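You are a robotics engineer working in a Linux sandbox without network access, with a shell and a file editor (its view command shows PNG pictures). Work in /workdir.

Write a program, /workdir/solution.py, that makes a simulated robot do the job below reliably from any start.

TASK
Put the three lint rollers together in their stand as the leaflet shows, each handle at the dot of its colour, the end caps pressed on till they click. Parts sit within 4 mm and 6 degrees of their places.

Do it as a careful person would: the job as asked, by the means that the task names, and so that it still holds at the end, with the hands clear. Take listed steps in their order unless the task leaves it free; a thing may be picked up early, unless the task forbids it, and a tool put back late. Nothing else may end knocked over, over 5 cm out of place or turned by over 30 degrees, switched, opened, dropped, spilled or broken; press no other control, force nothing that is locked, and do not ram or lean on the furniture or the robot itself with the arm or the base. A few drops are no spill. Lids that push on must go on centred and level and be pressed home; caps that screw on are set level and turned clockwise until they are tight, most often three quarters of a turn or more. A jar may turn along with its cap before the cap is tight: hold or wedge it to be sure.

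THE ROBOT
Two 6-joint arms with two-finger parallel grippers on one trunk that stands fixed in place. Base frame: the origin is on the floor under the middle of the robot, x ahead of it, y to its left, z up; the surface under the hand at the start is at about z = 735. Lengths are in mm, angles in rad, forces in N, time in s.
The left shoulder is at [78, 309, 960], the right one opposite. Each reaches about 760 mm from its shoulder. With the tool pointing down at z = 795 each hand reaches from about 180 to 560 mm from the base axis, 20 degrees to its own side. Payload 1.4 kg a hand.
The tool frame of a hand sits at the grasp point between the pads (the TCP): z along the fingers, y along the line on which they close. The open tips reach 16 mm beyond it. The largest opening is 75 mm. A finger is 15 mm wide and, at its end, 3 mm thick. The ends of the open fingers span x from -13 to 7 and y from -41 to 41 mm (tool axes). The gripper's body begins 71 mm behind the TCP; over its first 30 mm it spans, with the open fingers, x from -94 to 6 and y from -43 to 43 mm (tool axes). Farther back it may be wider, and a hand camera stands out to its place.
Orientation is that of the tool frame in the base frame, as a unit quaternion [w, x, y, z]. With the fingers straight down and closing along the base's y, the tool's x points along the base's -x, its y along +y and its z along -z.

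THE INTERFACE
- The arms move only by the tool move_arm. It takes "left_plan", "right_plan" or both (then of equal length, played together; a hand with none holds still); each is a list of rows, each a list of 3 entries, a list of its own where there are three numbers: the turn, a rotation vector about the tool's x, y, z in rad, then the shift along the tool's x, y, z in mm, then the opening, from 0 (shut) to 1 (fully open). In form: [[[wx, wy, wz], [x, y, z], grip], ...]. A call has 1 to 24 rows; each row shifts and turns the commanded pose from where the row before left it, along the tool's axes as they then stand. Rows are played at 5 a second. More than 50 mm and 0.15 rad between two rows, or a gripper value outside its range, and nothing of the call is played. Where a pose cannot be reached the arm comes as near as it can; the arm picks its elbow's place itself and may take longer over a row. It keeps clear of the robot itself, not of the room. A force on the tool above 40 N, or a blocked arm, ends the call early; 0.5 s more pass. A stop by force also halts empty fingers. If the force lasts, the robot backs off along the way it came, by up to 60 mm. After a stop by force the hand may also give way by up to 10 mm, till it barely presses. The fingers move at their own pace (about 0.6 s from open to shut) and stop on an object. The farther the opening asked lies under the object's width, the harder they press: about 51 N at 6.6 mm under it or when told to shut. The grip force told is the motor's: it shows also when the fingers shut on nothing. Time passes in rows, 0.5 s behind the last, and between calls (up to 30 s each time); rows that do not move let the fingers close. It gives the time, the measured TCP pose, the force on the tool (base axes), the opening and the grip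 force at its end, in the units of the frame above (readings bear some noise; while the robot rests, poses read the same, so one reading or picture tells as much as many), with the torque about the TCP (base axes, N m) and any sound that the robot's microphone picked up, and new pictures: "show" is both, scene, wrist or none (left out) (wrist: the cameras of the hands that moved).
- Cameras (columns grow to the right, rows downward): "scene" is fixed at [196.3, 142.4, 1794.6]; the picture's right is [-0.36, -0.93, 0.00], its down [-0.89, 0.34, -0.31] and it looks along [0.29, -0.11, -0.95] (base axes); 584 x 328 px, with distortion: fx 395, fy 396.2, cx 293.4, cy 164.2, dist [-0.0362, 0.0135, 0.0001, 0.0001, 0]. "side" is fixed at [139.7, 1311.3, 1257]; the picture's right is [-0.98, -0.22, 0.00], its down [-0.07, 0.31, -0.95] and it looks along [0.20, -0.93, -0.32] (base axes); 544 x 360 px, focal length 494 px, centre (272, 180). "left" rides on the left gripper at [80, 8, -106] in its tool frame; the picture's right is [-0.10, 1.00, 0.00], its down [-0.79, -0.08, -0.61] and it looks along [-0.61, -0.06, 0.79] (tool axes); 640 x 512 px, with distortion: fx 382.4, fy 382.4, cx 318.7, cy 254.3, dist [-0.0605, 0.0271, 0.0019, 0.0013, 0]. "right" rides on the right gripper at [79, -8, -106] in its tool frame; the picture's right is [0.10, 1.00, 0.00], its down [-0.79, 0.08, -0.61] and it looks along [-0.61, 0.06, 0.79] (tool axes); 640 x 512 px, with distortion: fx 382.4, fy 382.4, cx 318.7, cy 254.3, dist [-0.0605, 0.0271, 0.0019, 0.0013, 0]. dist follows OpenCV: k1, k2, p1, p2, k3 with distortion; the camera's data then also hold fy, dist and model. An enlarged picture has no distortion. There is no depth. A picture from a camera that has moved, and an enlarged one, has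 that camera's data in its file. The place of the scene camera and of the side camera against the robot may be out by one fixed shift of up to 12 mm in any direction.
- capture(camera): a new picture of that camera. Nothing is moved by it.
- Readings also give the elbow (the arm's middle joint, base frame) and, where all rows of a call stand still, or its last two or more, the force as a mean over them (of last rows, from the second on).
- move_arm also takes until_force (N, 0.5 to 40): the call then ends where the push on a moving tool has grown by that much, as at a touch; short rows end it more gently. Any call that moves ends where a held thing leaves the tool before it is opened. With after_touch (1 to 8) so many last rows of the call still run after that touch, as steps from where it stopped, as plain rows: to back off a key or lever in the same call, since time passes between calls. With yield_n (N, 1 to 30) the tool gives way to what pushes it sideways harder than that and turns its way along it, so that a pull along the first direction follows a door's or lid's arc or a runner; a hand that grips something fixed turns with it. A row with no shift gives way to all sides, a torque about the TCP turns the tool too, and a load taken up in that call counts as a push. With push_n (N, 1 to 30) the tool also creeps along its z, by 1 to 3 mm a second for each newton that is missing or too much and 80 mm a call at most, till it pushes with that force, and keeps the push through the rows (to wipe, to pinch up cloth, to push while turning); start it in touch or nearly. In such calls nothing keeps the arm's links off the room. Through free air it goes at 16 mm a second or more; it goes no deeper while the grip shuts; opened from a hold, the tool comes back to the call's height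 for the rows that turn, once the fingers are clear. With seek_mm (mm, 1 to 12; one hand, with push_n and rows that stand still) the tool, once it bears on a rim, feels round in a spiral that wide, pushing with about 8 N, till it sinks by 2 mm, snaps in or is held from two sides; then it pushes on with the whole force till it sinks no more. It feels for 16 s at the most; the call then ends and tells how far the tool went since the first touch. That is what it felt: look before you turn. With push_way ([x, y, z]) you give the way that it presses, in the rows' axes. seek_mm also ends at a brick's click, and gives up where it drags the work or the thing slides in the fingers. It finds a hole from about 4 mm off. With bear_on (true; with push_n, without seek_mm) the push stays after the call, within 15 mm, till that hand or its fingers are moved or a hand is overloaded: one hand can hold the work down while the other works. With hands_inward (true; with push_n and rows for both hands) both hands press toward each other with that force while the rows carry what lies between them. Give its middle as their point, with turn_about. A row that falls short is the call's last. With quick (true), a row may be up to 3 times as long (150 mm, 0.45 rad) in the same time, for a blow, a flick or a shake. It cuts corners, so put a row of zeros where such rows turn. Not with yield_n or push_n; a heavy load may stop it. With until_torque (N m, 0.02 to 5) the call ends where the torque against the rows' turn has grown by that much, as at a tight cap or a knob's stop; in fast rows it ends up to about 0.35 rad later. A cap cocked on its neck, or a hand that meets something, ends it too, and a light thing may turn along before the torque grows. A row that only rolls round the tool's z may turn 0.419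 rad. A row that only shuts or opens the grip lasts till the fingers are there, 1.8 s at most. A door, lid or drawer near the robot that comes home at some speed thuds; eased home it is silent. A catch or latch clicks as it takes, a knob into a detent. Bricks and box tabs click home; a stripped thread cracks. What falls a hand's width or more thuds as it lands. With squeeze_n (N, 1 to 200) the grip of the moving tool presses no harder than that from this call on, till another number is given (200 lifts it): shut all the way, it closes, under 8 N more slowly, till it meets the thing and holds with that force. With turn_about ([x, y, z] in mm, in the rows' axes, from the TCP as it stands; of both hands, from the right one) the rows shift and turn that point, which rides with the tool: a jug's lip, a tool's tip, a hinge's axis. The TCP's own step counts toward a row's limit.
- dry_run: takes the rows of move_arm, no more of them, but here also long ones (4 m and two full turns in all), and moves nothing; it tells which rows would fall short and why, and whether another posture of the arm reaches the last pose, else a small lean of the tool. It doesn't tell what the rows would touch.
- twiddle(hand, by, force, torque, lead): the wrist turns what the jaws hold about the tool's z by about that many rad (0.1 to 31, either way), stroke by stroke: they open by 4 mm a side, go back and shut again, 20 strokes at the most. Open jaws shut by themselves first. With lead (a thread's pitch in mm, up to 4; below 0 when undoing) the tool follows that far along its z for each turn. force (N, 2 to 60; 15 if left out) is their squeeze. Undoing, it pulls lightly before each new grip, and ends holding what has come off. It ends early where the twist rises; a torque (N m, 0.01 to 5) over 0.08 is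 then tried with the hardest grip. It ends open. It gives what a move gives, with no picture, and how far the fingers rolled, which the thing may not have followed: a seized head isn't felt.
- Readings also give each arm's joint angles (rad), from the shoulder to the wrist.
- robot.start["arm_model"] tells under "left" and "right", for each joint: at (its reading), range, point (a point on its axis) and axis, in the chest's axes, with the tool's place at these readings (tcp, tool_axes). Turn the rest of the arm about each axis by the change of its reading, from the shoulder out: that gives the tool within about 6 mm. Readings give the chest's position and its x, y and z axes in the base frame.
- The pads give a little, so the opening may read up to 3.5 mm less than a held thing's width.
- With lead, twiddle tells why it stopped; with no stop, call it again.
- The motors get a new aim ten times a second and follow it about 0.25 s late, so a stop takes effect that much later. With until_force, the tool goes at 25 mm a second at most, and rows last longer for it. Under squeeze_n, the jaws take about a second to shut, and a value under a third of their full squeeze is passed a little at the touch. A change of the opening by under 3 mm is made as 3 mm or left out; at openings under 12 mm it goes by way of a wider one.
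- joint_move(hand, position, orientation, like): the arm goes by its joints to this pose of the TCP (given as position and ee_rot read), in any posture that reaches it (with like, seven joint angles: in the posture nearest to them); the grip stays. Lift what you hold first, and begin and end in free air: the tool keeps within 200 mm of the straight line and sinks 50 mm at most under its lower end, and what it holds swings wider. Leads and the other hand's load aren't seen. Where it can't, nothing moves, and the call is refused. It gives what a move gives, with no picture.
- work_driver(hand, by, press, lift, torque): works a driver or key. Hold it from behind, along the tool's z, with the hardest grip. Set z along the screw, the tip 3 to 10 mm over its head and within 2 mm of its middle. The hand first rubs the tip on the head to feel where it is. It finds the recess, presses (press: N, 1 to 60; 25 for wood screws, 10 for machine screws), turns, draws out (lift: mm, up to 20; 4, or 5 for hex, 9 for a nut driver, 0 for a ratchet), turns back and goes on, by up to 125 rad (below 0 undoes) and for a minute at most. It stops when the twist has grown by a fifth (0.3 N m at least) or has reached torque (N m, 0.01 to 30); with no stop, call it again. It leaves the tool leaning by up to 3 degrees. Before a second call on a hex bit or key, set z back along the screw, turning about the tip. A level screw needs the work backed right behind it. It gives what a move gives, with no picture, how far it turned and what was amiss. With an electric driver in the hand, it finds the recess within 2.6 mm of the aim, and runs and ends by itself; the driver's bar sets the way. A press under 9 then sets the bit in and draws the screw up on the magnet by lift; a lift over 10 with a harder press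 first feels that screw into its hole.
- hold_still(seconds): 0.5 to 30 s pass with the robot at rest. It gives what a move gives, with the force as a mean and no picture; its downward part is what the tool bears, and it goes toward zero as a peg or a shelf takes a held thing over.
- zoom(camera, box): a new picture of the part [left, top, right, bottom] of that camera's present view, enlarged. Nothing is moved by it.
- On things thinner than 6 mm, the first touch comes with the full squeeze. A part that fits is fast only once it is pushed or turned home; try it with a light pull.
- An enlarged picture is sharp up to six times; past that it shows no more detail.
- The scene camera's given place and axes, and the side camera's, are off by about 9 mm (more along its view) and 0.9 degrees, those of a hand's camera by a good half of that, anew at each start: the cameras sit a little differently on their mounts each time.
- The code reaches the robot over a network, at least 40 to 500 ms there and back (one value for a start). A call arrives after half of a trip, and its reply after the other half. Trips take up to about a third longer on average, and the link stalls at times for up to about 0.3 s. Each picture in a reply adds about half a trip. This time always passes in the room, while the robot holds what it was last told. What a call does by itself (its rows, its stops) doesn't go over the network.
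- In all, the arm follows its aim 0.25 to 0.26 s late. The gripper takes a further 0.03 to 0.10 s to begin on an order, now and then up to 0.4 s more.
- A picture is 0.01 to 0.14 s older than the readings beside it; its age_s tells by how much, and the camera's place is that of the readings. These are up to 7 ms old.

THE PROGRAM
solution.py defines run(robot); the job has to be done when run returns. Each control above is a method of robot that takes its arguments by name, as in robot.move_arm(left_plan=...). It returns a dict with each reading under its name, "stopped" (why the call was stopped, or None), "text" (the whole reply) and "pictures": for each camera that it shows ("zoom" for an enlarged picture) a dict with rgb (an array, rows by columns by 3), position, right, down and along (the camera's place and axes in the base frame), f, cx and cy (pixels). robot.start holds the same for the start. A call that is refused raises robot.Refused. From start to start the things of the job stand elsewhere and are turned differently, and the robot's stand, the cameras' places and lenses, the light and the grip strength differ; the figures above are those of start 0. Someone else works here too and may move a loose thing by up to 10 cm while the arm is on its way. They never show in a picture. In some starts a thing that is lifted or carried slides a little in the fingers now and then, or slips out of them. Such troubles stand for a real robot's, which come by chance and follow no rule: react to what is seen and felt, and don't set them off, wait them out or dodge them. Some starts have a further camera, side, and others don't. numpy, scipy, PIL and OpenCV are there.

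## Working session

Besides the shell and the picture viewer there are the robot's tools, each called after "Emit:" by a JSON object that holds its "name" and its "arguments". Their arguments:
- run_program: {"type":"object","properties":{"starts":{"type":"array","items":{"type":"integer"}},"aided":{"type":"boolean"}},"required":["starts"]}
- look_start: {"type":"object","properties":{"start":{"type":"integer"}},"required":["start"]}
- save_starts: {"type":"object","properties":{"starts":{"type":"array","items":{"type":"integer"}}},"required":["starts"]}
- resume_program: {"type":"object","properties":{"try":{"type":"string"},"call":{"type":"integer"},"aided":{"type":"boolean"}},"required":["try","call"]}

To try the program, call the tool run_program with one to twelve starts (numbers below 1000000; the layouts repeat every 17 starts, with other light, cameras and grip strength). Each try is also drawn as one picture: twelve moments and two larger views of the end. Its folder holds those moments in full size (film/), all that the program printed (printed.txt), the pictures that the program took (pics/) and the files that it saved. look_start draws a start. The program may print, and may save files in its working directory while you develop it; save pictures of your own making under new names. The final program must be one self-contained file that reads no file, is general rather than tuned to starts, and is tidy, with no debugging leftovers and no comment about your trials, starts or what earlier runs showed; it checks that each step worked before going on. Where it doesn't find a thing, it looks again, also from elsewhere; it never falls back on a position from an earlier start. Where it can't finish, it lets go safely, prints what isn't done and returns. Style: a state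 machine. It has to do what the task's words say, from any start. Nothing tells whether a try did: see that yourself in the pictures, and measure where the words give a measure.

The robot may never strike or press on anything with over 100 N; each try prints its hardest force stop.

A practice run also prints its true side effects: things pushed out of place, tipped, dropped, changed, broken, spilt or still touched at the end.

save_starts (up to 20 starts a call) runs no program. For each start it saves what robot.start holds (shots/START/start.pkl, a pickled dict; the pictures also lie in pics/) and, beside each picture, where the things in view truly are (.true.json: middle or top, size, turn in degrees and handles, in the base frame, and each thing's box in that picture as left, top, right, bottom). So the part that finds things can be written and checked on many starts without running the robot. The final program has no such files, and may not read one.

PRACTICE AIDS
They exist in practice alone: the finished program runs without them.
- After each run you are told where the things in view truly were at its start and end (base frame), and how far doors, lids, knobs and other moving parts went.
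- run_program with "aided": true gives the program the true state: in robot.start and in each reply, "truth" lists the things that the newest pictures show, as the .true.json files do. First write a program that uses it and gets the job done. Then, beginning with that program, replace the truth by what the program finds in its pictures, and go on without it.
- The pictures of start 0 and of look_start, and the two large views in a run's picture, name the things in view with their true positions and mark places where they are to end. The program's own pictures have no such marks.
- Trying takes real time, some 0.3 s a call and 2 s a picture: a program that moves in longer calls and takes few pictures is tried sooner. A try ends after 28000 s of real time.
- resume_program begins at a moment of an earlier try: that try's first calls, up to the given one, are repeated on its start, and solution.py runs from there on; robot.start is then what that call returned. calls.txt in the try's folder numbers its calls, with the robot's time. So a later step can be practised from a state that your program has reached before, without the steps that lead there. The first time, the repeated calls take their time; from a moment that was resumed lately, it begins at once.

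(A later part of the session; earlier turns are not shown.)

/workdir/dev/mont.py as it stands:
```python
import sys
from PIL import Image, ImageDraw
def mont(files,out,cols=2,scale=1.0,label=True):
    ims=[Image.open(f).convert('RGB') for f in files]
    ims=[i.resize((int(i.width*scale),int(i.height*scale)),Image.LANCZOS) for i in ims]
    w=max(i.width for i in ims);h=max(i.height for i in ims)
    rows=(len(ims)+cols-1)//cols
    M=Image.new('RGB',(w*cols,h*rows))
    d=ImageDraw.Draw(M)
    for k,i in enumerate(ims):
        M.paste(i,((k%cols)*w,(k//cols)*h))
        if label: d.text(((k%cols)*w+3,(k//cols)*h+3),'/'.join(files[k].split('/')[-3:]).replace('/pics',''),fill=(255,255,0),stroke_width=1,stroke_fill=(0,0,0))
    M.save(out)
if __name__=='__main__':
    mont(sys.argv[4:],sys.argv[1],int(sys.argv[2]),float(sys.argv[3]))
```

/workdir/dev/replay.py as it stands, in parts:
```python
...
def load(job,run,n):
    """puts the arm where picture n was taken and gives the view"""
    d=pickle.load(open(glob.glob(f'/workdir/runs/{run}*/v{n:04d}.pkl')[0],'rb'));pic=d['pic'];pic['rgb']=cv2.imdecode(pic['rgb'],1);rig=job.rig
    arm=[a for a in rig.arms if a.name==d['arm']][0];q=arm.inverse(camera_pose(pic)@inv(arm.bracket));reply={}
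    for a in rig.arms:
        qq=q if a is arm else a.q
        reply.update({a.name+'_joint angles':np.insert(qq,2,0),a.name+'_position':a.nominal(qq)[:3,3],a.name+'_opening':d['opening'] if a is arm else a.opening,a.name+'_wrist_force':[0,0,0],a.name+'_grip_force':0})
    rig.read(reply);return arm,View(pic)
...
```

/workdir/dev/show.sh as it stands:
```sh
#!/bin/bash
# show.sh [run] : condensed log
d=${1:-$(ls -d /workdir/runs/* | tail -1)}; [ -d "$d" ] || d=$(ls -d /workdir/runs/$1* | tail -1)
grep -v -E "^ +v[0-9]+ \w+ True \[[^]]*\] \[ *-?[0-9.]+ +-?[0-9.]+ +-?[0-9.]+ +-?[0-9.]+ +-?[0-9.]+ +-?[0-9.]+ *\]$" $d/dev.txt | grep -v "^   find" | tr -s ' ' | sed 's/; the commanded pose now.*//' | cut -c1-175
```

```bash
cd /workdir; cat > dev/ctx.sh <<'EOF'
#!/bin/bash
# ctx.sh run from to : condensed log between call numbers
bash /workdir/dev/show.sh $1 | awk -v a=$2 -v b=$3 '{if (match($0,/^ ?#[0-9]+/)) {s=substr($0,RSTART,RLENGTH); gsub(/[ #]/,"",s); n=s+0} if (n>=a && n<=b) print}' | grep -v pinch | sed -E 's/ F \[[^]]*\]//; s/ t[0-9.]+ / /' | cut -c1-${4:-150}
EOF
bash dev/ctx.sh 034_start11 74 200 | head -40; echo; bash dev/ctx.sh 034_start11 600 640 | head -20
```

```text
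#74 watch l [378. 91. 914.] p54 o 6.70 g 57.10 | in hand [-2.9 0.1 11.3] a54 tilt 0.9 off [ 5.8 -5.5] h8.5
#76 CHECK handle1 l [334. 98. 954.] p56 o 23.80 g 0.00 
 sits -0.95
#79 CHOOSE handle1 l [303. 186. 982.] p20 o 23.80 g 0.10 
 plan handle0 [319. 403. 744.] 38.49 left pitch 22 yaw -5 cpu 0.08
#79 FETCH handle0 l [303. 186. 982.] p20 o 23.80 g 0.10 
 v82 handle0 True [158 0.88 u0.66 s20] [172 0.96 u0.73 s2] [ 4.9 -0.4 -1. 0.4 -0.5 0. ]
 v82 handle2 True [148 0.97 u0.95 s19] [150 0.99 u0.95 s2] [ 5.1 0.6 0.4 -0.2 -0.6 0.1]
 settle True 8 [-2.7 -0.9 1.5] -> [ 0. -0.2 -0. ]
#102 RAISE_HANDLE handle0 l [396. 395. 753.] p21 o 7.80 g 2.40 | in hand [-1.4 0. 11. ] a111 tilt 90.3
#106 BRING handle0 l [264. 406. 884.] p18 o 6.70 g 57.30 | in hand [-1.8 -0. 9.9] a54 tilt 35.6
#109 RECOVER handle0 l [ 244. 260. 1009.] p54 o 6.70 g 57.50 | in hand [-2.1 -0.1 10.3] a54 tilt 0.1
#110 SURVEY handle0 l [ 242. 261. 1029.] p52 o 6.70 g 56.60 | in hand [-2.1 -0.1 10.3] a54 tilt 1.4
#130 CHOOSE handle0 l [ 180. 550. 1000.] p12 o 6.70 g 57.00 | in hand [-2.1 -0.1 10.3] a54 tilt 41.8
#130 BRING handle0 l [ 180. 550. 1000.] p12 o 6.70 g 57.00 | in hand [-2.1 -0.1 10.3] a54 tilt 41.8
#133 RECOVER handle0 l [ 248. 259. 1006.] p54 o 6.70 g 57.10 | in hand [-2.3 -0.1 10.6] a54 tilt 0.6
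#134 SURVEY handle0 l [ 245. 260. 1025.] p52 o 6.70 g 56.80 | in hand [-2.3 -0.1 10.6] a54 tilt 1.8
#152 CHOOSE handle0 l [179. 548. 999.] p12 o 6.70 g 57.20 | in hand [-2.3 -0.1 10.6] a54 tilt 41.9
#152 PUT_BACK handle0 l [179. 548. 999.] p12 o 6.70 g 57.20 | in hand [-2.3 -0.1 10.6] a54 tilt 41.9
#158 SURVEY handle0 l [375. 398. 812.] p21 o 24.10 g 0.10 
#176 CHOOSE handle0 l [ 177. 549. 1001.] p12 o 24.10 g 0.20 
 plan handle2 [350. 465. 744.] 26.50 left pitch 38 yaw -4 [260. 349. 744.] cpu 0.23
#176 FETCH handle2 l [ 177. 549. 1001.] p12 o 24.10 g 0.20 
 v179 handle0 True [114 0.78 u0.39 s2] [112 0.76 u0.39 s0] [-0.1 -0.1 -0.3 0.1 -0. 0.1]
 settle True 2 [-2. -0.8 2.6] -> [-1.2 -0.2 0.1]
 v188 handle2 True [110 0.90 u0.36 s25] [110 0.90 u0.41 s1] [ 1.6 0.2 -0.6 -0. 0.3 0.1]
 settle True 1 [-0.5 -2.8 -0.4] -> [-0.6 -0.3 0.4]
#191 LIFT handle2 l [424. 463. 753.] p37 o 6.40 g 57.40 | in hand [-1.9 0. 11.9] a127 tilt 89.9
#193 SET_DOWN handle2 l [420. 465. 786.] p36 o 6.40 g 56.70 | in hand [-1.7 -0. 12. ] a127 tilt 90.6
 #197 move_arm stopped in row 9 (left hand): the force on the tool passed its limit at 40 N (the readings are from after the stop); the commanded pose
 #198 move_arm None | stops so far: 1, the hardest at 40 N
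 #199 move_arm None | stops so far: 1, the hardest at 40 N
#200 CHOOSE handle2 l [381. 348. 799.] p37 o 24.40 g 0.00 
 plan handle2 [346. 349. 744.] 36.13 left pitch 30 yaw 1 cpu 0.08
#200 FETCH handle2 l [381. 348. 799.] p37 o 24.40 g 0.00 

 #600 move_arm None | stops so far: 1, the hardest at 40 N
 #601 move_arm None | stops so far: 1, the hardest at 40 N
#601 CHECK cap0 r [371. 133. 968.] p37 o 51.90 g 0.10 
 #602 joint_move None | stops so far: 1, the hardest at 40 N
 #603 move_arm None | stops so far: 1, the hardest at 40 N
 v604 cap0 True [54 0.73 u0.56 s1] [55 0.74 u0.57 s1] [ 0.1 0.3 -0.5 0.6 -0.4 0.9]
 sits -0.45
#604 CHOOSE cap0 r [326. 93. 975.] p30 o 51.90 g 0.10 
 plan cap2 [ 194. -258. 742.] 24.81 right pitch -28 yaw 3 [240. -18. 735.] cpu 3.10
#604 FETCH cap2 r [326. 93. 975.] p30 o 51.90 g 0.10 
 #605 joint_move None | stops so far: 1, the hardest at 40 N
 #606 move_arm None | stops so far: 1, the hardest at 40 N
 #608 move_arm None | stops so far: 1, the hardest at 40 N
 #610 move_arm None | stops so far: 1, the hardest at 40 N
 #611 move_arm None | stops so far: 1, the hardest at 40 N
 #612 move_arm None | stops so far: 1, the hardest at 40 N
 #613 move_arm None | stops so far: 1, the hardest at 40 N
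 #614 move_arm None | stops so far: 1, the hardest at 40 N
 #615 move_arm None | stops so far: 1, the hardest at 40 N
 #616 move_arm None | stops so far: 1, the hardest at 40 N
```

```bash
cd /workdir; bash dev/ctx.sh 034_start16 40 100 | head -24; echo ...; bash dev/ctx.sh 034_start16 225 250 | head -14; echo; bash dev/ctx.sh 034_start9 19 60 | head -16
```

```text
#79 RAISE_HANDLE handle0 l [422. 325. 752.] p14 o 7.70 g 2.20 | in hand [-2.8 0. 9.7] a105 tilt 90.3
#83 BRING handle0 l [289. 338. 882.] p18 o 6.70 g 55.60 | in hand [-0.6 0.1 7.4] a53 tilt 34.8
 #85 move_arm None | left hand out of reach, approached as far as the arm can: row 10 (row 10: the arm would meet the robot's body; short by 20.0 mm a
!!!! TROUBLE the left arm was stopped on its way: out of reach
#85 RECOVER handle0 l [ 221. 256. 1040.] p60 o 6.70 g 55.60 | in hand [-0.6 0.1 7.4] a53 tilt 7.0
#86 SURVEY handle0 l [ 219. 255. 1059.] p59 o 6.70 g 56.30 | in hand [-0.6 0.1 7.4] a53 tilt 5.9
 v0 spool1 True [3 0.02 u0.05 s0] [122 0.94 u0.81 s16] [-18.8 0. -0.1 0.3 0.1 -6.5]
 v0 refill2 True [112 0.69 u0.51 s0] [123 0.75 u0.54 s0] [-0.1 -0.1 0. 0. 0. 4.9]
...
#230 RAISE_HANDLE handle1 l [433. 461. 754.] p1 o 7.70 g 2.10 | in hand [-1.1 0. 10.5] a90 tilt 90.2
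#234 BRING handle1 l [295. 469. 885.] p18 o 6.70 g 55.90 | in hand [-0.6 0.1 2.6] a47 tilt 28.6
 #236 move_arm stopped in row 4 (left hand): the held thing left the tool; the commanded pose is now the measured one | stopped in row 4 (left hand): 
!!!! TROUBLE the left arm was stopped on its way: stopped in row 4 (left hand): the held thing left the tool; the commanded pose is now the measured o
#236 RECOVER handle1 l [304. 382. 950.] p18 o 0.00 g 42.90 | in hand [-0.6 0.1 2.6] a47 tilt 29.8
#237 SURVEY handle1 l [289. 377. 998.] p19 o 0.00 g 42.80 
 v0 handle0 True [66 0.34 u0.16 s0] [160 0.82 u0.72 s3] [-10.4 -0.1 0. -0. 1.4 -0. ]
 v0 refill2 True [111 0.68 u0.51 s0] [124 0.76 u0.54 s0] [-0. -0.1 0. -0.1 -0. -2.3]

#22 CHOOSE handle2 l [347. 194. 963.] p9 o 75.00 g 0.00 
 plan handle2 [301. 395. 744.] 25.59 left pitch 8 yaw 3 [294. 47. 744.] cpu 1.81
#22 FETCH handle2 l [347. 194. 963.] p9 o 75.00 g 0.00 
 settle True 2 [-2.7 0.5 2.5] -> [-0.3 0. 0.4]
#32 LIFT handle2 l [379. 399. 756.] p8 o 6.50 g 54.00 | in hand [-2. 0. 12.] a98 tilt 90.0
#34 SET_DOWN handle2 l [379. 398. 790.] p8 o 6.50 g 54.60 | in hand [-2.1 -0.2 12.5] a98 tilt 90.2
#41 CHOOSE handle2 l [ 309. -103. 816.] p9 o 24.50 g 0.00 
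 plan handle2 [300. -37. 744.] 20.25 left pitch 8 yaw -84 [233. 334. 744.] cpu 1.45
#41 FETCH handle2 l [ 309. -103. 816.] p9 o 24.50 g 0.00 
!!!! TROUBLE no free way for the left arm
#42 RECOVER handle2 l [ 309. -103. 815.] p9 o 24.50 g 0.00 
#43 SURVEY handle2 l [309. -96. 865.] p9 o 24.50 g 0.10 
 v0 refill2 True [122 0.75 u0.51 s0] [124 0.76 u0.48 s0] [ 0. -0. 0.1 -0. 0.1 4. ]
#55 CHOOSE handle2 l [ 170. 541. 1007.] p12 o 24.50 g 0.00 
 plan handle2 [299. -37. 744.] 17.68 left pitch 8 yaw -84 [241. 327. 744.] cpu 1.27
#55 FETCH handle2 l [ 170. 541. 1007.] p12 o 24.50 g 0.00 
```

```bash
cd /workdir; grep -E "find" runs/034_start9/dev.txt | head -14 | tr -s ' ' | cut -c1-100; ls runs/034_start9/map* runs/034_start11/map* | head -20 | tr '\n' ' '; python3 dev/mont.py tmp/m.jpg 2 0.75 $(ls runs/034_start9/map* | head -1) runs/034_start11/map0176.jpg
```

```text
 find stand0 True [438. 208. 758.] [0.97 0.55 0.55 0.41 0.2 ]
 find leaflet0 True [146. 132. 866.] [1. 0.98 0.98 0.97 0.93]
 find handle0 True [341. 501. 744.] [0.98 0.96 0.85 0.51 0.46]
 find handle1 True [322. 440. 744.] [0.96 0.85 0.52 0.51 0.46]
 find handle2 True [289. 386. 744.] [0.86 0.52 0.43]
 find spool0 True [211. 8. 774.] [0.99 0.91 0.91 0.53 0.5 ]
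 find spool1 True [290. 101. 774.] [0.91 0.91 0.91 0.55 0.55]
 find spool2 True [248. 210. 774.] [0.91 0.51 0.33 0.32 0.31]
 find refill0 True [456. 20. 773.] [0.85 0.8 0.79 0.5 0.49]
 find refill1 True [387. 13. 773.] [0.8 0.79 0.5 0.47 0.4 ]
 find refill2 True [ 397. -137. 773.] [0.79 0.48 0.48 0.42 0.39]
 find cap0 True [ 387. -161. 742.] [1. 0.97 0.95 0.94 0.43]
 find cap1 True [240. -61. 742.] [0.97 0.95 0.94 0.43 0.41]
 find cap2 True [223. 87. 742.] [0.95 0.93 0.43 0.41 0. ]
runs/034_start11/map0021.jpg runs/034_start11/map0130.jpg runs/034_start11/map0152.jpg runs/034_start11/map0176.jpg runs/034_start11/map0426.jpg runs/034_start11/map0645.jpg runs/034_start9/map0014.jpg runs/034_start9/map0055.jpg runs/034_start9/map0071.jpg runs/034_start9/map0087.jpg runs/034_start9/map0123.jpg runs/034_start9/map0301.jpg runs/034_start9/map0329.jpg runs/034_start9/map0341.jpg runs/034_start9/map0353.jpg runs/034_start9/map0365.jpg runs/034_start9/map0377.jpg runs/034_start9/map0389.jpg runs/034_start9/map0401.jpg runs/034_start9/map0413.jpg 
```

View /workdir/tmp/m.jpg

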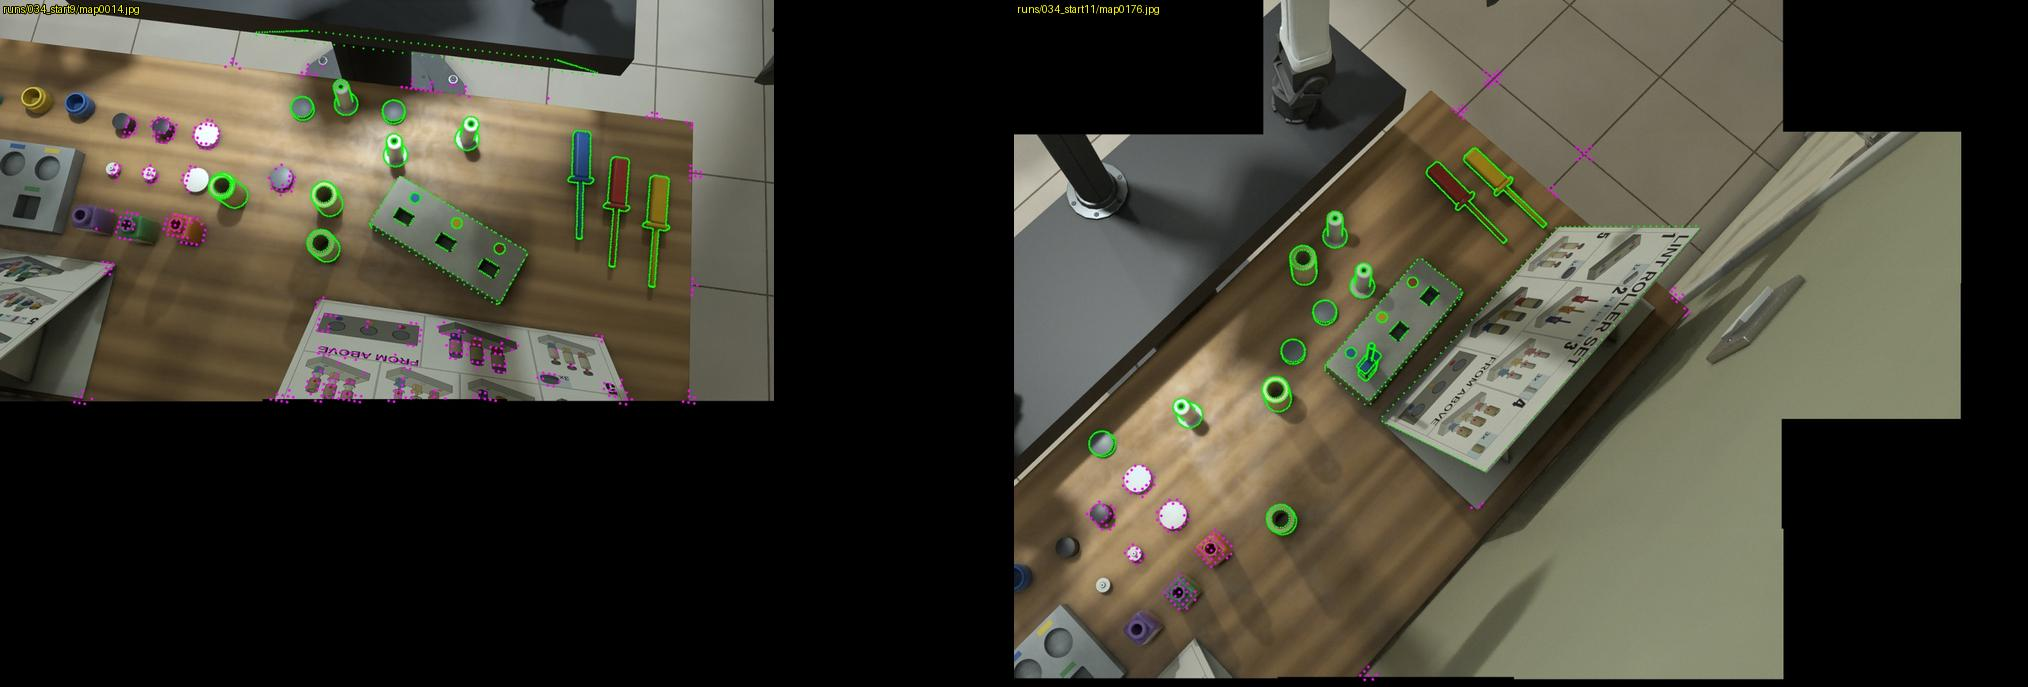

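```bash
cd /workdir; sed -n '195,200p' runs/034_start11/calls.txt | cut -c1-260; grep -A3 "^#193" runs/034_start11/dev.txt | cut -c1-420; grep -n -B3 -A12 "right arm was stopped" runs/034_start11/dev.txt | grep -v "stops so far: 1, the hardest at 40 N$" | cut -c1-260 | head -8; python3 - <<'EOF'
import glob,json
for s in range(17):
    seen={}
    for f in glob.glob(f'/workdir/shots/{s}/pics/*.true.json'):
        for t in json.load(open(f))['things']: seen[t['name']]=t
    l=seen.get('lint roller leaflet');st=seen['roller stand']
    print(s,l and (l['centre'][:2],l['yaw']),st['centre'][:2],end=' | ')
EOF
```

```text
195 269.5 s move_arm
196 269.8 s capture
197 272.8 s move_arm
198 274.3 s move_arm
199 276.5 s move_arm
200 276.7 s capture
#193 t266.3 SET_DOWN handle2 l [420. 465. 786.] p36 o 6.40 g 56.70 F [-0.4  0.  -0.8] | in hand [-1.7 -0.  12. ] a127 tilt 90.6
     v196 handle2 True [77 0.86 u0.56 s2] [ 0.1  0.2 -0.2  0.  -0.  -0.3]
   #197 move_arm stopped in row 9 (left hand): the force on the tool passed its limit at 40 N (the readings are from after the stop); the commanded pose is now the measured one | stops so far: 1, the hardest at 40 N stopped in row 9 (left hand): the force on the tool passed its limit at 40 N (the readings are from after the stop); the commanded pose is now the measured one
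   #198 move_arm None | stops so far: 1, the hardest at 40 N
954-#624 t956.4 SET_DOWN cap2 r [ 199. -258.  790.] p28 o 34.80 g 28.20 F [ 0.3 -0.4 -1.5] | in hand [-2.7  0.  11.4] a-29 tilt 0.8
957:!!!! TROUBLE the right arm was stopped on its way: out of reach
958-#626 t959.1 RECOVER cap2 r [ 178. -259.  811.] p27 o 34.80 g 27.40 F [ 1.9 -0.1 -1. ] | in hand [-2.7  0.  11.4] a-29 tilt 2.1
960-#627 t960.4 SURVEY cap2 r [ 178. -258.  838.] p26 o 34.80 g 27.30 F [ 0.4  1.  -1.3] | in hand [-2.7  0.  11.4] a-29 tilt 2.5
963-     v0 stand0 True [182 0.98 u0.96 s0] [ 0.   0.   0.1 -0.   0.  -0. ]
964-#645 t964.6 CHOOSE cap2 r [ 186. -559. 1003.] p16 o 34.80 g 27.80 F [-0.6  0.1 -1. ] | in hand [-2.7  0.  11.4] a-29 tilt 44.8
965-#645 t964.6 PUT_BACK cap2 r [ 186. -559. 1003.] p16 o 34.80 g 27.80 F [-0.6  0.1 -1. ] | in hand [-2.7  0.  11.4] a-29 tilt 44.8
966-#645 t964.6 SET_DOWN cap2 r [ 186. -559. 1003.] p16 o 34.80 g 27.80 F [-0.6  0.1 -1. ] | in hand [-2.7  0.  11.4] a-29 tilt 44.8
0 None [540.0, 132.0] | 1 None [373.0, 239.0] | 2 None [557.0, 119.0] | 3 None [485.0, 210.0] | 4 None [460.0, 251.0] | 5 None [399.0, 223.0] | 6 None [465.0, 294.0] | 7 None [557.0, 195.0] | 8 None [480.0, 133.0] | 9 None [443.0, 200.0] | 10 None [503.0, 205.0] | 11 None [394.0, 169.0] | 12 None [411.0, 230.0] | 13 None [393.0, 241.0] | 14 None [393.0, 132.0] | 15 None [479.0, 189.0] | 16 ([591.0, 160.0], -90.0) [351.0, 170.0] | 
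```

```bash
cd /workdir; cat > dev/slides.py <<'EOF'
import sys,glob,re,numpy as np
for d in sorted(sum([glob.glob(f'/workdir/runs/{p}*') for p in sys.argv[1:]],[])):
    last=None;out=[]
    for l in open(d+'/dev.txt'):
        m=re.match(r'#(\d+) t\S+ +(\w+) (\w+)? ?[lr] .*in hand \[(.*?)\] a(\S+)',l)
        if not m:
            if re.match(r'#\d+ t\S+ (FETCH|CHECK)',l): last=None
            if 'left the tool' in l and 'TROUBLE' in l: out.append('DROP')
            continue
        v=np.r_[np.array(m[4].split(),float),float(m[5])]
        if last is not None and last[1]!='RAISE_HANDLE' and (np.linalg.norm((v-last[0])[:3])>2.5 or abs(v[3]-last[0][3])>4): out.append(f'#{m[1]} {last[1]}>{m[2]} {m[3] or ""} {np.round(v-last[0]).astype(int)}')
        last=(v,m[2])
    print(d.split('/')[-1],' | '.join(out))
EOF
python3 dev/slides.py 029 030 034 | tr -s ' ' | cut -c1-420; bash dev/ctx.sh 034_start5 470 532 | grep -v "^ v" | cut -c1-130 | awk 'NR<=3 || /push|h16[0-9]|TROUBLE/' | sed -E 's/l \[.*in hand//' | tail -22
```

```text
029_start14 #121 INSERT>watch [-1 0 3 0] | #368 INSERT>watch [ 3 0 0 -3] | #489 LIFT>INSERT spool2 [ 2 0 -2 -1] | #722 INSERT>watch [ 3 0 3 -4] | #856 INSERT>RECOVER spool2 [ 2 0 4 -2] | #885 INSERT>watch [ 4 0 12 -3] | #989 INSERT>watch [ 1 0 4 -1]
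029_start2 
030_start11 
030_start14 #424 BRING>INSERT refill1 [2 0 3 0]
030_start3 
030_start7 
034_start0 #66 BRING>INSERT handle1 [ 6 1 -8 -3] | #135 watch>watch [-4 0 5 7] | #240 watch>watch [-1 0 1 11] | #542 LIFT>BRING spool1 [ 2 0 -2 0]
034_start11 
034_start12 #286 BRING>INSERT refill1 [ 2 0 3 -2]
034_start16 DROP | #437 LIFT>BRING spool0 [ 2 0 -2 0] | #525 LIFT>BRING refill1 [ 3 0 27 2]
034_start5 #533 BRING>INSERT cap0 [-1 0 -5 -2]
034_start9 
#474 watch  [ 1. 0. 10.5] a9 tilt 0.1 off [ 1. -1.] h181.5
#475 watch  [ 1. 0. 10.5] a9 tilt 1.9 off [ 2.8 -1.8] h168.3
#476 watch  [ 1.2 0. 10.3] a9 tilt 1.9 off [ 2.6 -1.5] h169.5
#482 watch  [ 1.2 0. 10.3] a9 tilt 1.5 off [ 1.6 -0.6] h169.1
#483 watch  [ 1.2 0. 10.2] a9 tilt 1.4 off [ 1.6 -1. ] h169.7
#496 watch  [ 1.2 0. 10.2] a9 tilt 1.1 off [-1. -0.2] h168.7
#497 watch  [ 1.2 0. 10.2] a9 tilt 0.8 off [-0.4 -0.7] h169.8
#502 watch  [ 1.2 0. 10.2] a9 tilt 2.4 off [1.8 0.1] h162.4
#502 PRESS cap0  [ 1.2 0. 10.2] a9 tilt 2.4 off [1.8 0.1] h162.4
 push 10 []
#503 watch  [ 1.2 0. 10.2] a9 tilt 2.4 off [1.6 0.3] h163.1
 push 15 []
#504 watch  [ 1.2 0. 10.2] a9 tilt 2.4 off [1.8 0. ] h162.9
 push 19 []
#505 watch  [ 1.2 0. 10.2] a9 tilt 2.3 off [ 3.2 -0.6] h163.4
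 push 23 []
#506 watch  [ 1.2 0. 10.2] a9 tilt 2.7 off [ 2.9 -0.4] h161.3
 push 26 []
 push 29 []
 push 32 []
 push 34 []
!!!! TROUBLE the cap does not click
```

```bash
cd /workdir; awk '/^#502 .*PRESS/,/^#512/' runs/034_start5/dev.txt | grep -E "^#" | sed -E 's/\| in hand.*tilt//' | tr -s ' ' | cut -c1-140; grep -E "^#(533|5[6-9][0-9]) .*(INSERT|PRESS)|snap" runs/034_start5/dev.txt | tail -4 | tr -s ' ' | cut -c1-180;  python3 dev/mont.py tmp/m.jpg 3 0.8 runs/034_start16/v052[2-7].jpg runs/034_start5/v053[23].jpg
```

```text
#502 t705.9 PRESS cap0 l [406. 151. 924.] p7 o 35.00 g 26.80 F [-2.1 0.2 1.7] 2.4 off [1.8 0.1] h162.4
#503 t707.5 watch l [406. 151. 925.] p6 o 35.00 g 27.90 F [-3.2 1.9 -0.7] 2.4 off [1.6 0.3] h163.1
#504 t709.5 watch l [406. 151. 925.] p6 o 35.00 g 26.90 F [-0.8 0.4 -1.5] 2.4 off [1.8 0. ] h162.9
#505 t711.5 watch l [407. 150. 925.] p7 o 35.00 g 26.80 F [-3.1 1.1 -0.6] 2.3 off [ 3.2 -0.6] h163.4
#506 t713.9 watch l [407. 150. 923.] p6 o 35.00 g 26.90 F [-2.2 0.8 -1.1] 2.7 off [ 2.9 -0.4] h161.3
#507 t716.3 watch l [407. 151. 920.] p6 o 34.80 g 25.80 F [-0.6 0.7 1.8] 3.1 off [2. 0.3] h158.0
#508 t718.7 watch l [407. 151. 919.] p6 o 34.80 g 26.10 F [ 1. -1.4 4.5] 3.3 off [2.2 0.7] h157.8
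#509 t721.5 watch l [407. 152. 920.] p5 o 34.80 g 25.70 F [ 0.3 -1.2 0.3] 3.6 off [1.9 1.3] h158.7
#510 t724.4 watch l [407. 152. 921.] p5 o 34.80 g 26.00 F [-2.5 -0.1 -0.4] 3.7 off [2.3 1.5] h159.6
#510 t724.4 RECOVER cap0 l [407. 152. 921.] p5 o 34.80 g 26.00 F [-2.5 -0.1 -0.4] 3.7 off [2.3 1.5] h159.6
#511 t726.0 SURVEY cap0 l [409. 153. 957.] p5 o 34.80 g 25.60 F [ 0.1 0.6 -1.8] 3.6 off [4.3 2.3] h195.1
#530 t731.0 CHOOSE cap0 l [184. 554. 997.] p12 o 34.80 g 25.90 F [-0.2 -1.7 -1.2] 3.4
#530 t731.0 BRING cap0 l [184. 554. 997.] p12 o 34.80 g 25.90 F [-0.2 -1.7 -1.2] 3.4
#533 t738.9 INSERT cap0 l [403. 153. 963.] p9 o 34.80 g 25.90 F [0.5 0. 0.7] 2.0 off [-0.2 2.2] h206.0
#539 t745.4 watch l [405. 151. 934.] p7 o 34.80 g 26.00 F [-0.2 0.3 -0.3] 0.6 off [0.7 0. ] h177.5
#540 t747.4 watch l [405. 150. 926.] p5 o 34.80 g 25.80 F [-0.7 0.4 5.6] 1.9 off [ 1.2 -0.4] h169.3
#541 t747.4 watch l [405. 150. 926.] p5 o 34.80 g 25.80 F [-0.7 0.4 5.6] 1.9 off [ 0.6 -0.8] h169.9
#554 t764.2 watch l [404. 148. 937.] p7 o 34.80 g 25.70 F [-2.6 0.9 -1. ] 0.6 off [ 1.1 -0.9] h180.3
#555 t766.4 watch l [404. 147. 925.] p6 o 34.80 g 25.40 F [-0.4 0. 4.9] 1.6 off [ 1.2 -1.2] h168.9
#556 t766.4 watch l [405. 147. 926.] p6 o 34.80 g 25.40 F [-0.4 0. 4.9] 1.5 off [ 1.5 -1.2] h169.7
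#563 t774.4 watch l [403. 149. 932.] p7 o 34.80 g 25.30 F [-1.3 1. -0.9] 0.9 off [-0.4 0.3] h176.1
#564 t776.4 watch l [404. 148. 925.] p5 o 34.80 g 26.40 F [-0.8 0.5 4.8] 1.9 off [ 0.5 -0.4] h169.3
#565 t776.4 watch l [405. 148. 926.] p5 o 34.80 g 26.40 F [-0.8 0.5 4.8] 1.8 off [ 0.9 -0.2] h169.8
#572 t784.0 watch l [406. 148. 939.] p7 o 34.80 g 25.40 F [-1.1 0.9 -0.1] 0.9 off [ 2.3 -1.2] h183.2
#573 t786.4 watch l [407. 147. 926.] p5 o 34.80 g 26.20 F [-0.6 0.3 6.7] 2.6 off [ 2.8 -1.5] h169.4
#574 t786.4 watch l [407. 147. 926.] p5 o 34.80 g 26.20 F [-0.6 0.3 6.7] 2.6 off [ 2.8 -1.6] h169.8
#578 t789.6 watch l [406. 150. 934.] p7 o 34.80 g 26.00 F [ 1.9 -1. 0.2] 0.3 off [1.7 0.9] h178.1
#579 t792.1 watch l [405. 150. 919.] p4 o 34.80 g 25.90 F [-2.4 1.8 1. ] 2.6 off [0.9 1.5] h162.8
#579 t792.1 PRESS cap0 l [405. 150. 919.] p4 o 34.80 g 25.90 F [-2.4 1.8 1. ] 2.6 off [0.9 1.5] h162.8
#580 t793.7 watch l [406. 151. 919.] p4 o 34.80 g 25.20 F [-1.2 1.4 1.9] 2.4 off [1.8 2.1] h162.9
#581 t795.7 watch l [407. 151. 919.] p5 o 34.80 g 25.90 F [-1.8 1.9 1.3] 2.3 off [2.9 1.9] h163.3
#582 t797.7 watch l [407. 151. 919.] p5 o 34.80 g 25.50 F [-1.3 0.4 1.4] 2.4 off [3.1 2.6] h163.2
#583 t800.1 watch l [408. 151. 920.] p4 o 34.80 g 25.00 F [ 1.5 -1. 1.8] 2.5 off [3.5 2. ] h163.5
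#584 t802.5 watch l [407. 151. 919.] p4 o 34.80 g 25.60 F [-1. 0.9 2.2] 2.8 off [2.8 1.9] h163.1
#585 t804.9 watch l [407. 151. 918.] p4 o 34.80 g 25.60 F [-0.1 -0.6 -0.3] 3.1 off [2.8 2.6] h162.0
#585 t804.9 SEAT cap0 l [407. 151. 918.] p4 o 34.80 g 25.60 F [-0.1 -0.6 -0.3] 3.1 off [2.8 2.6] h162.0
#585 t804.9 watch l [407. 151. 918.] p4 o 34.80 g 25.60 F [-0.1 -0.6 -0.3] 3.1 off [2.8 2.6] h162.0
#587 t808.4 CHECK cap0 l [404. 153. 976.] p4 o 51.90 g 0.10 F [-2.1 0.3 -1.7] 
#590 t811.3 CHOOSE cap0 l [317. 236. 997.] p20 o 51.90 g 0.10 F [ 1.1 -0.4 1.1] 
#590 t811.3 INSPECT cap0 l [317. 236. 997.] p20 o 51.90 g 0.10 F [ 1.1 -0.4 1.1] 
#599 t818.5 FINISH cap0 l [316. 234. 995.] p20 o 51.90 g 0.00 F [-0.8 -0.3 -0.8] 
#533 t738.9 INSERT cap0 l [403. 153. 963.] p9 o 34.80 g 25.90 F [0.5 0. 0.7] | in hand [0.4 0. 5.4] a7 tilt 2.0 off [-0.2 2.2] h206.0
#579 t792.1 PRESS cap0 l [405. 150. 919.] p4 o 34.80 g 25.90 F [-2.4 1.8 1. ] | in hand [0.7 0. 4.8] a7 tilt 2.6 off [0.9 1.5] h162.8
 #585 move_arm None | heard: snap
 push 29 ['snap']
```

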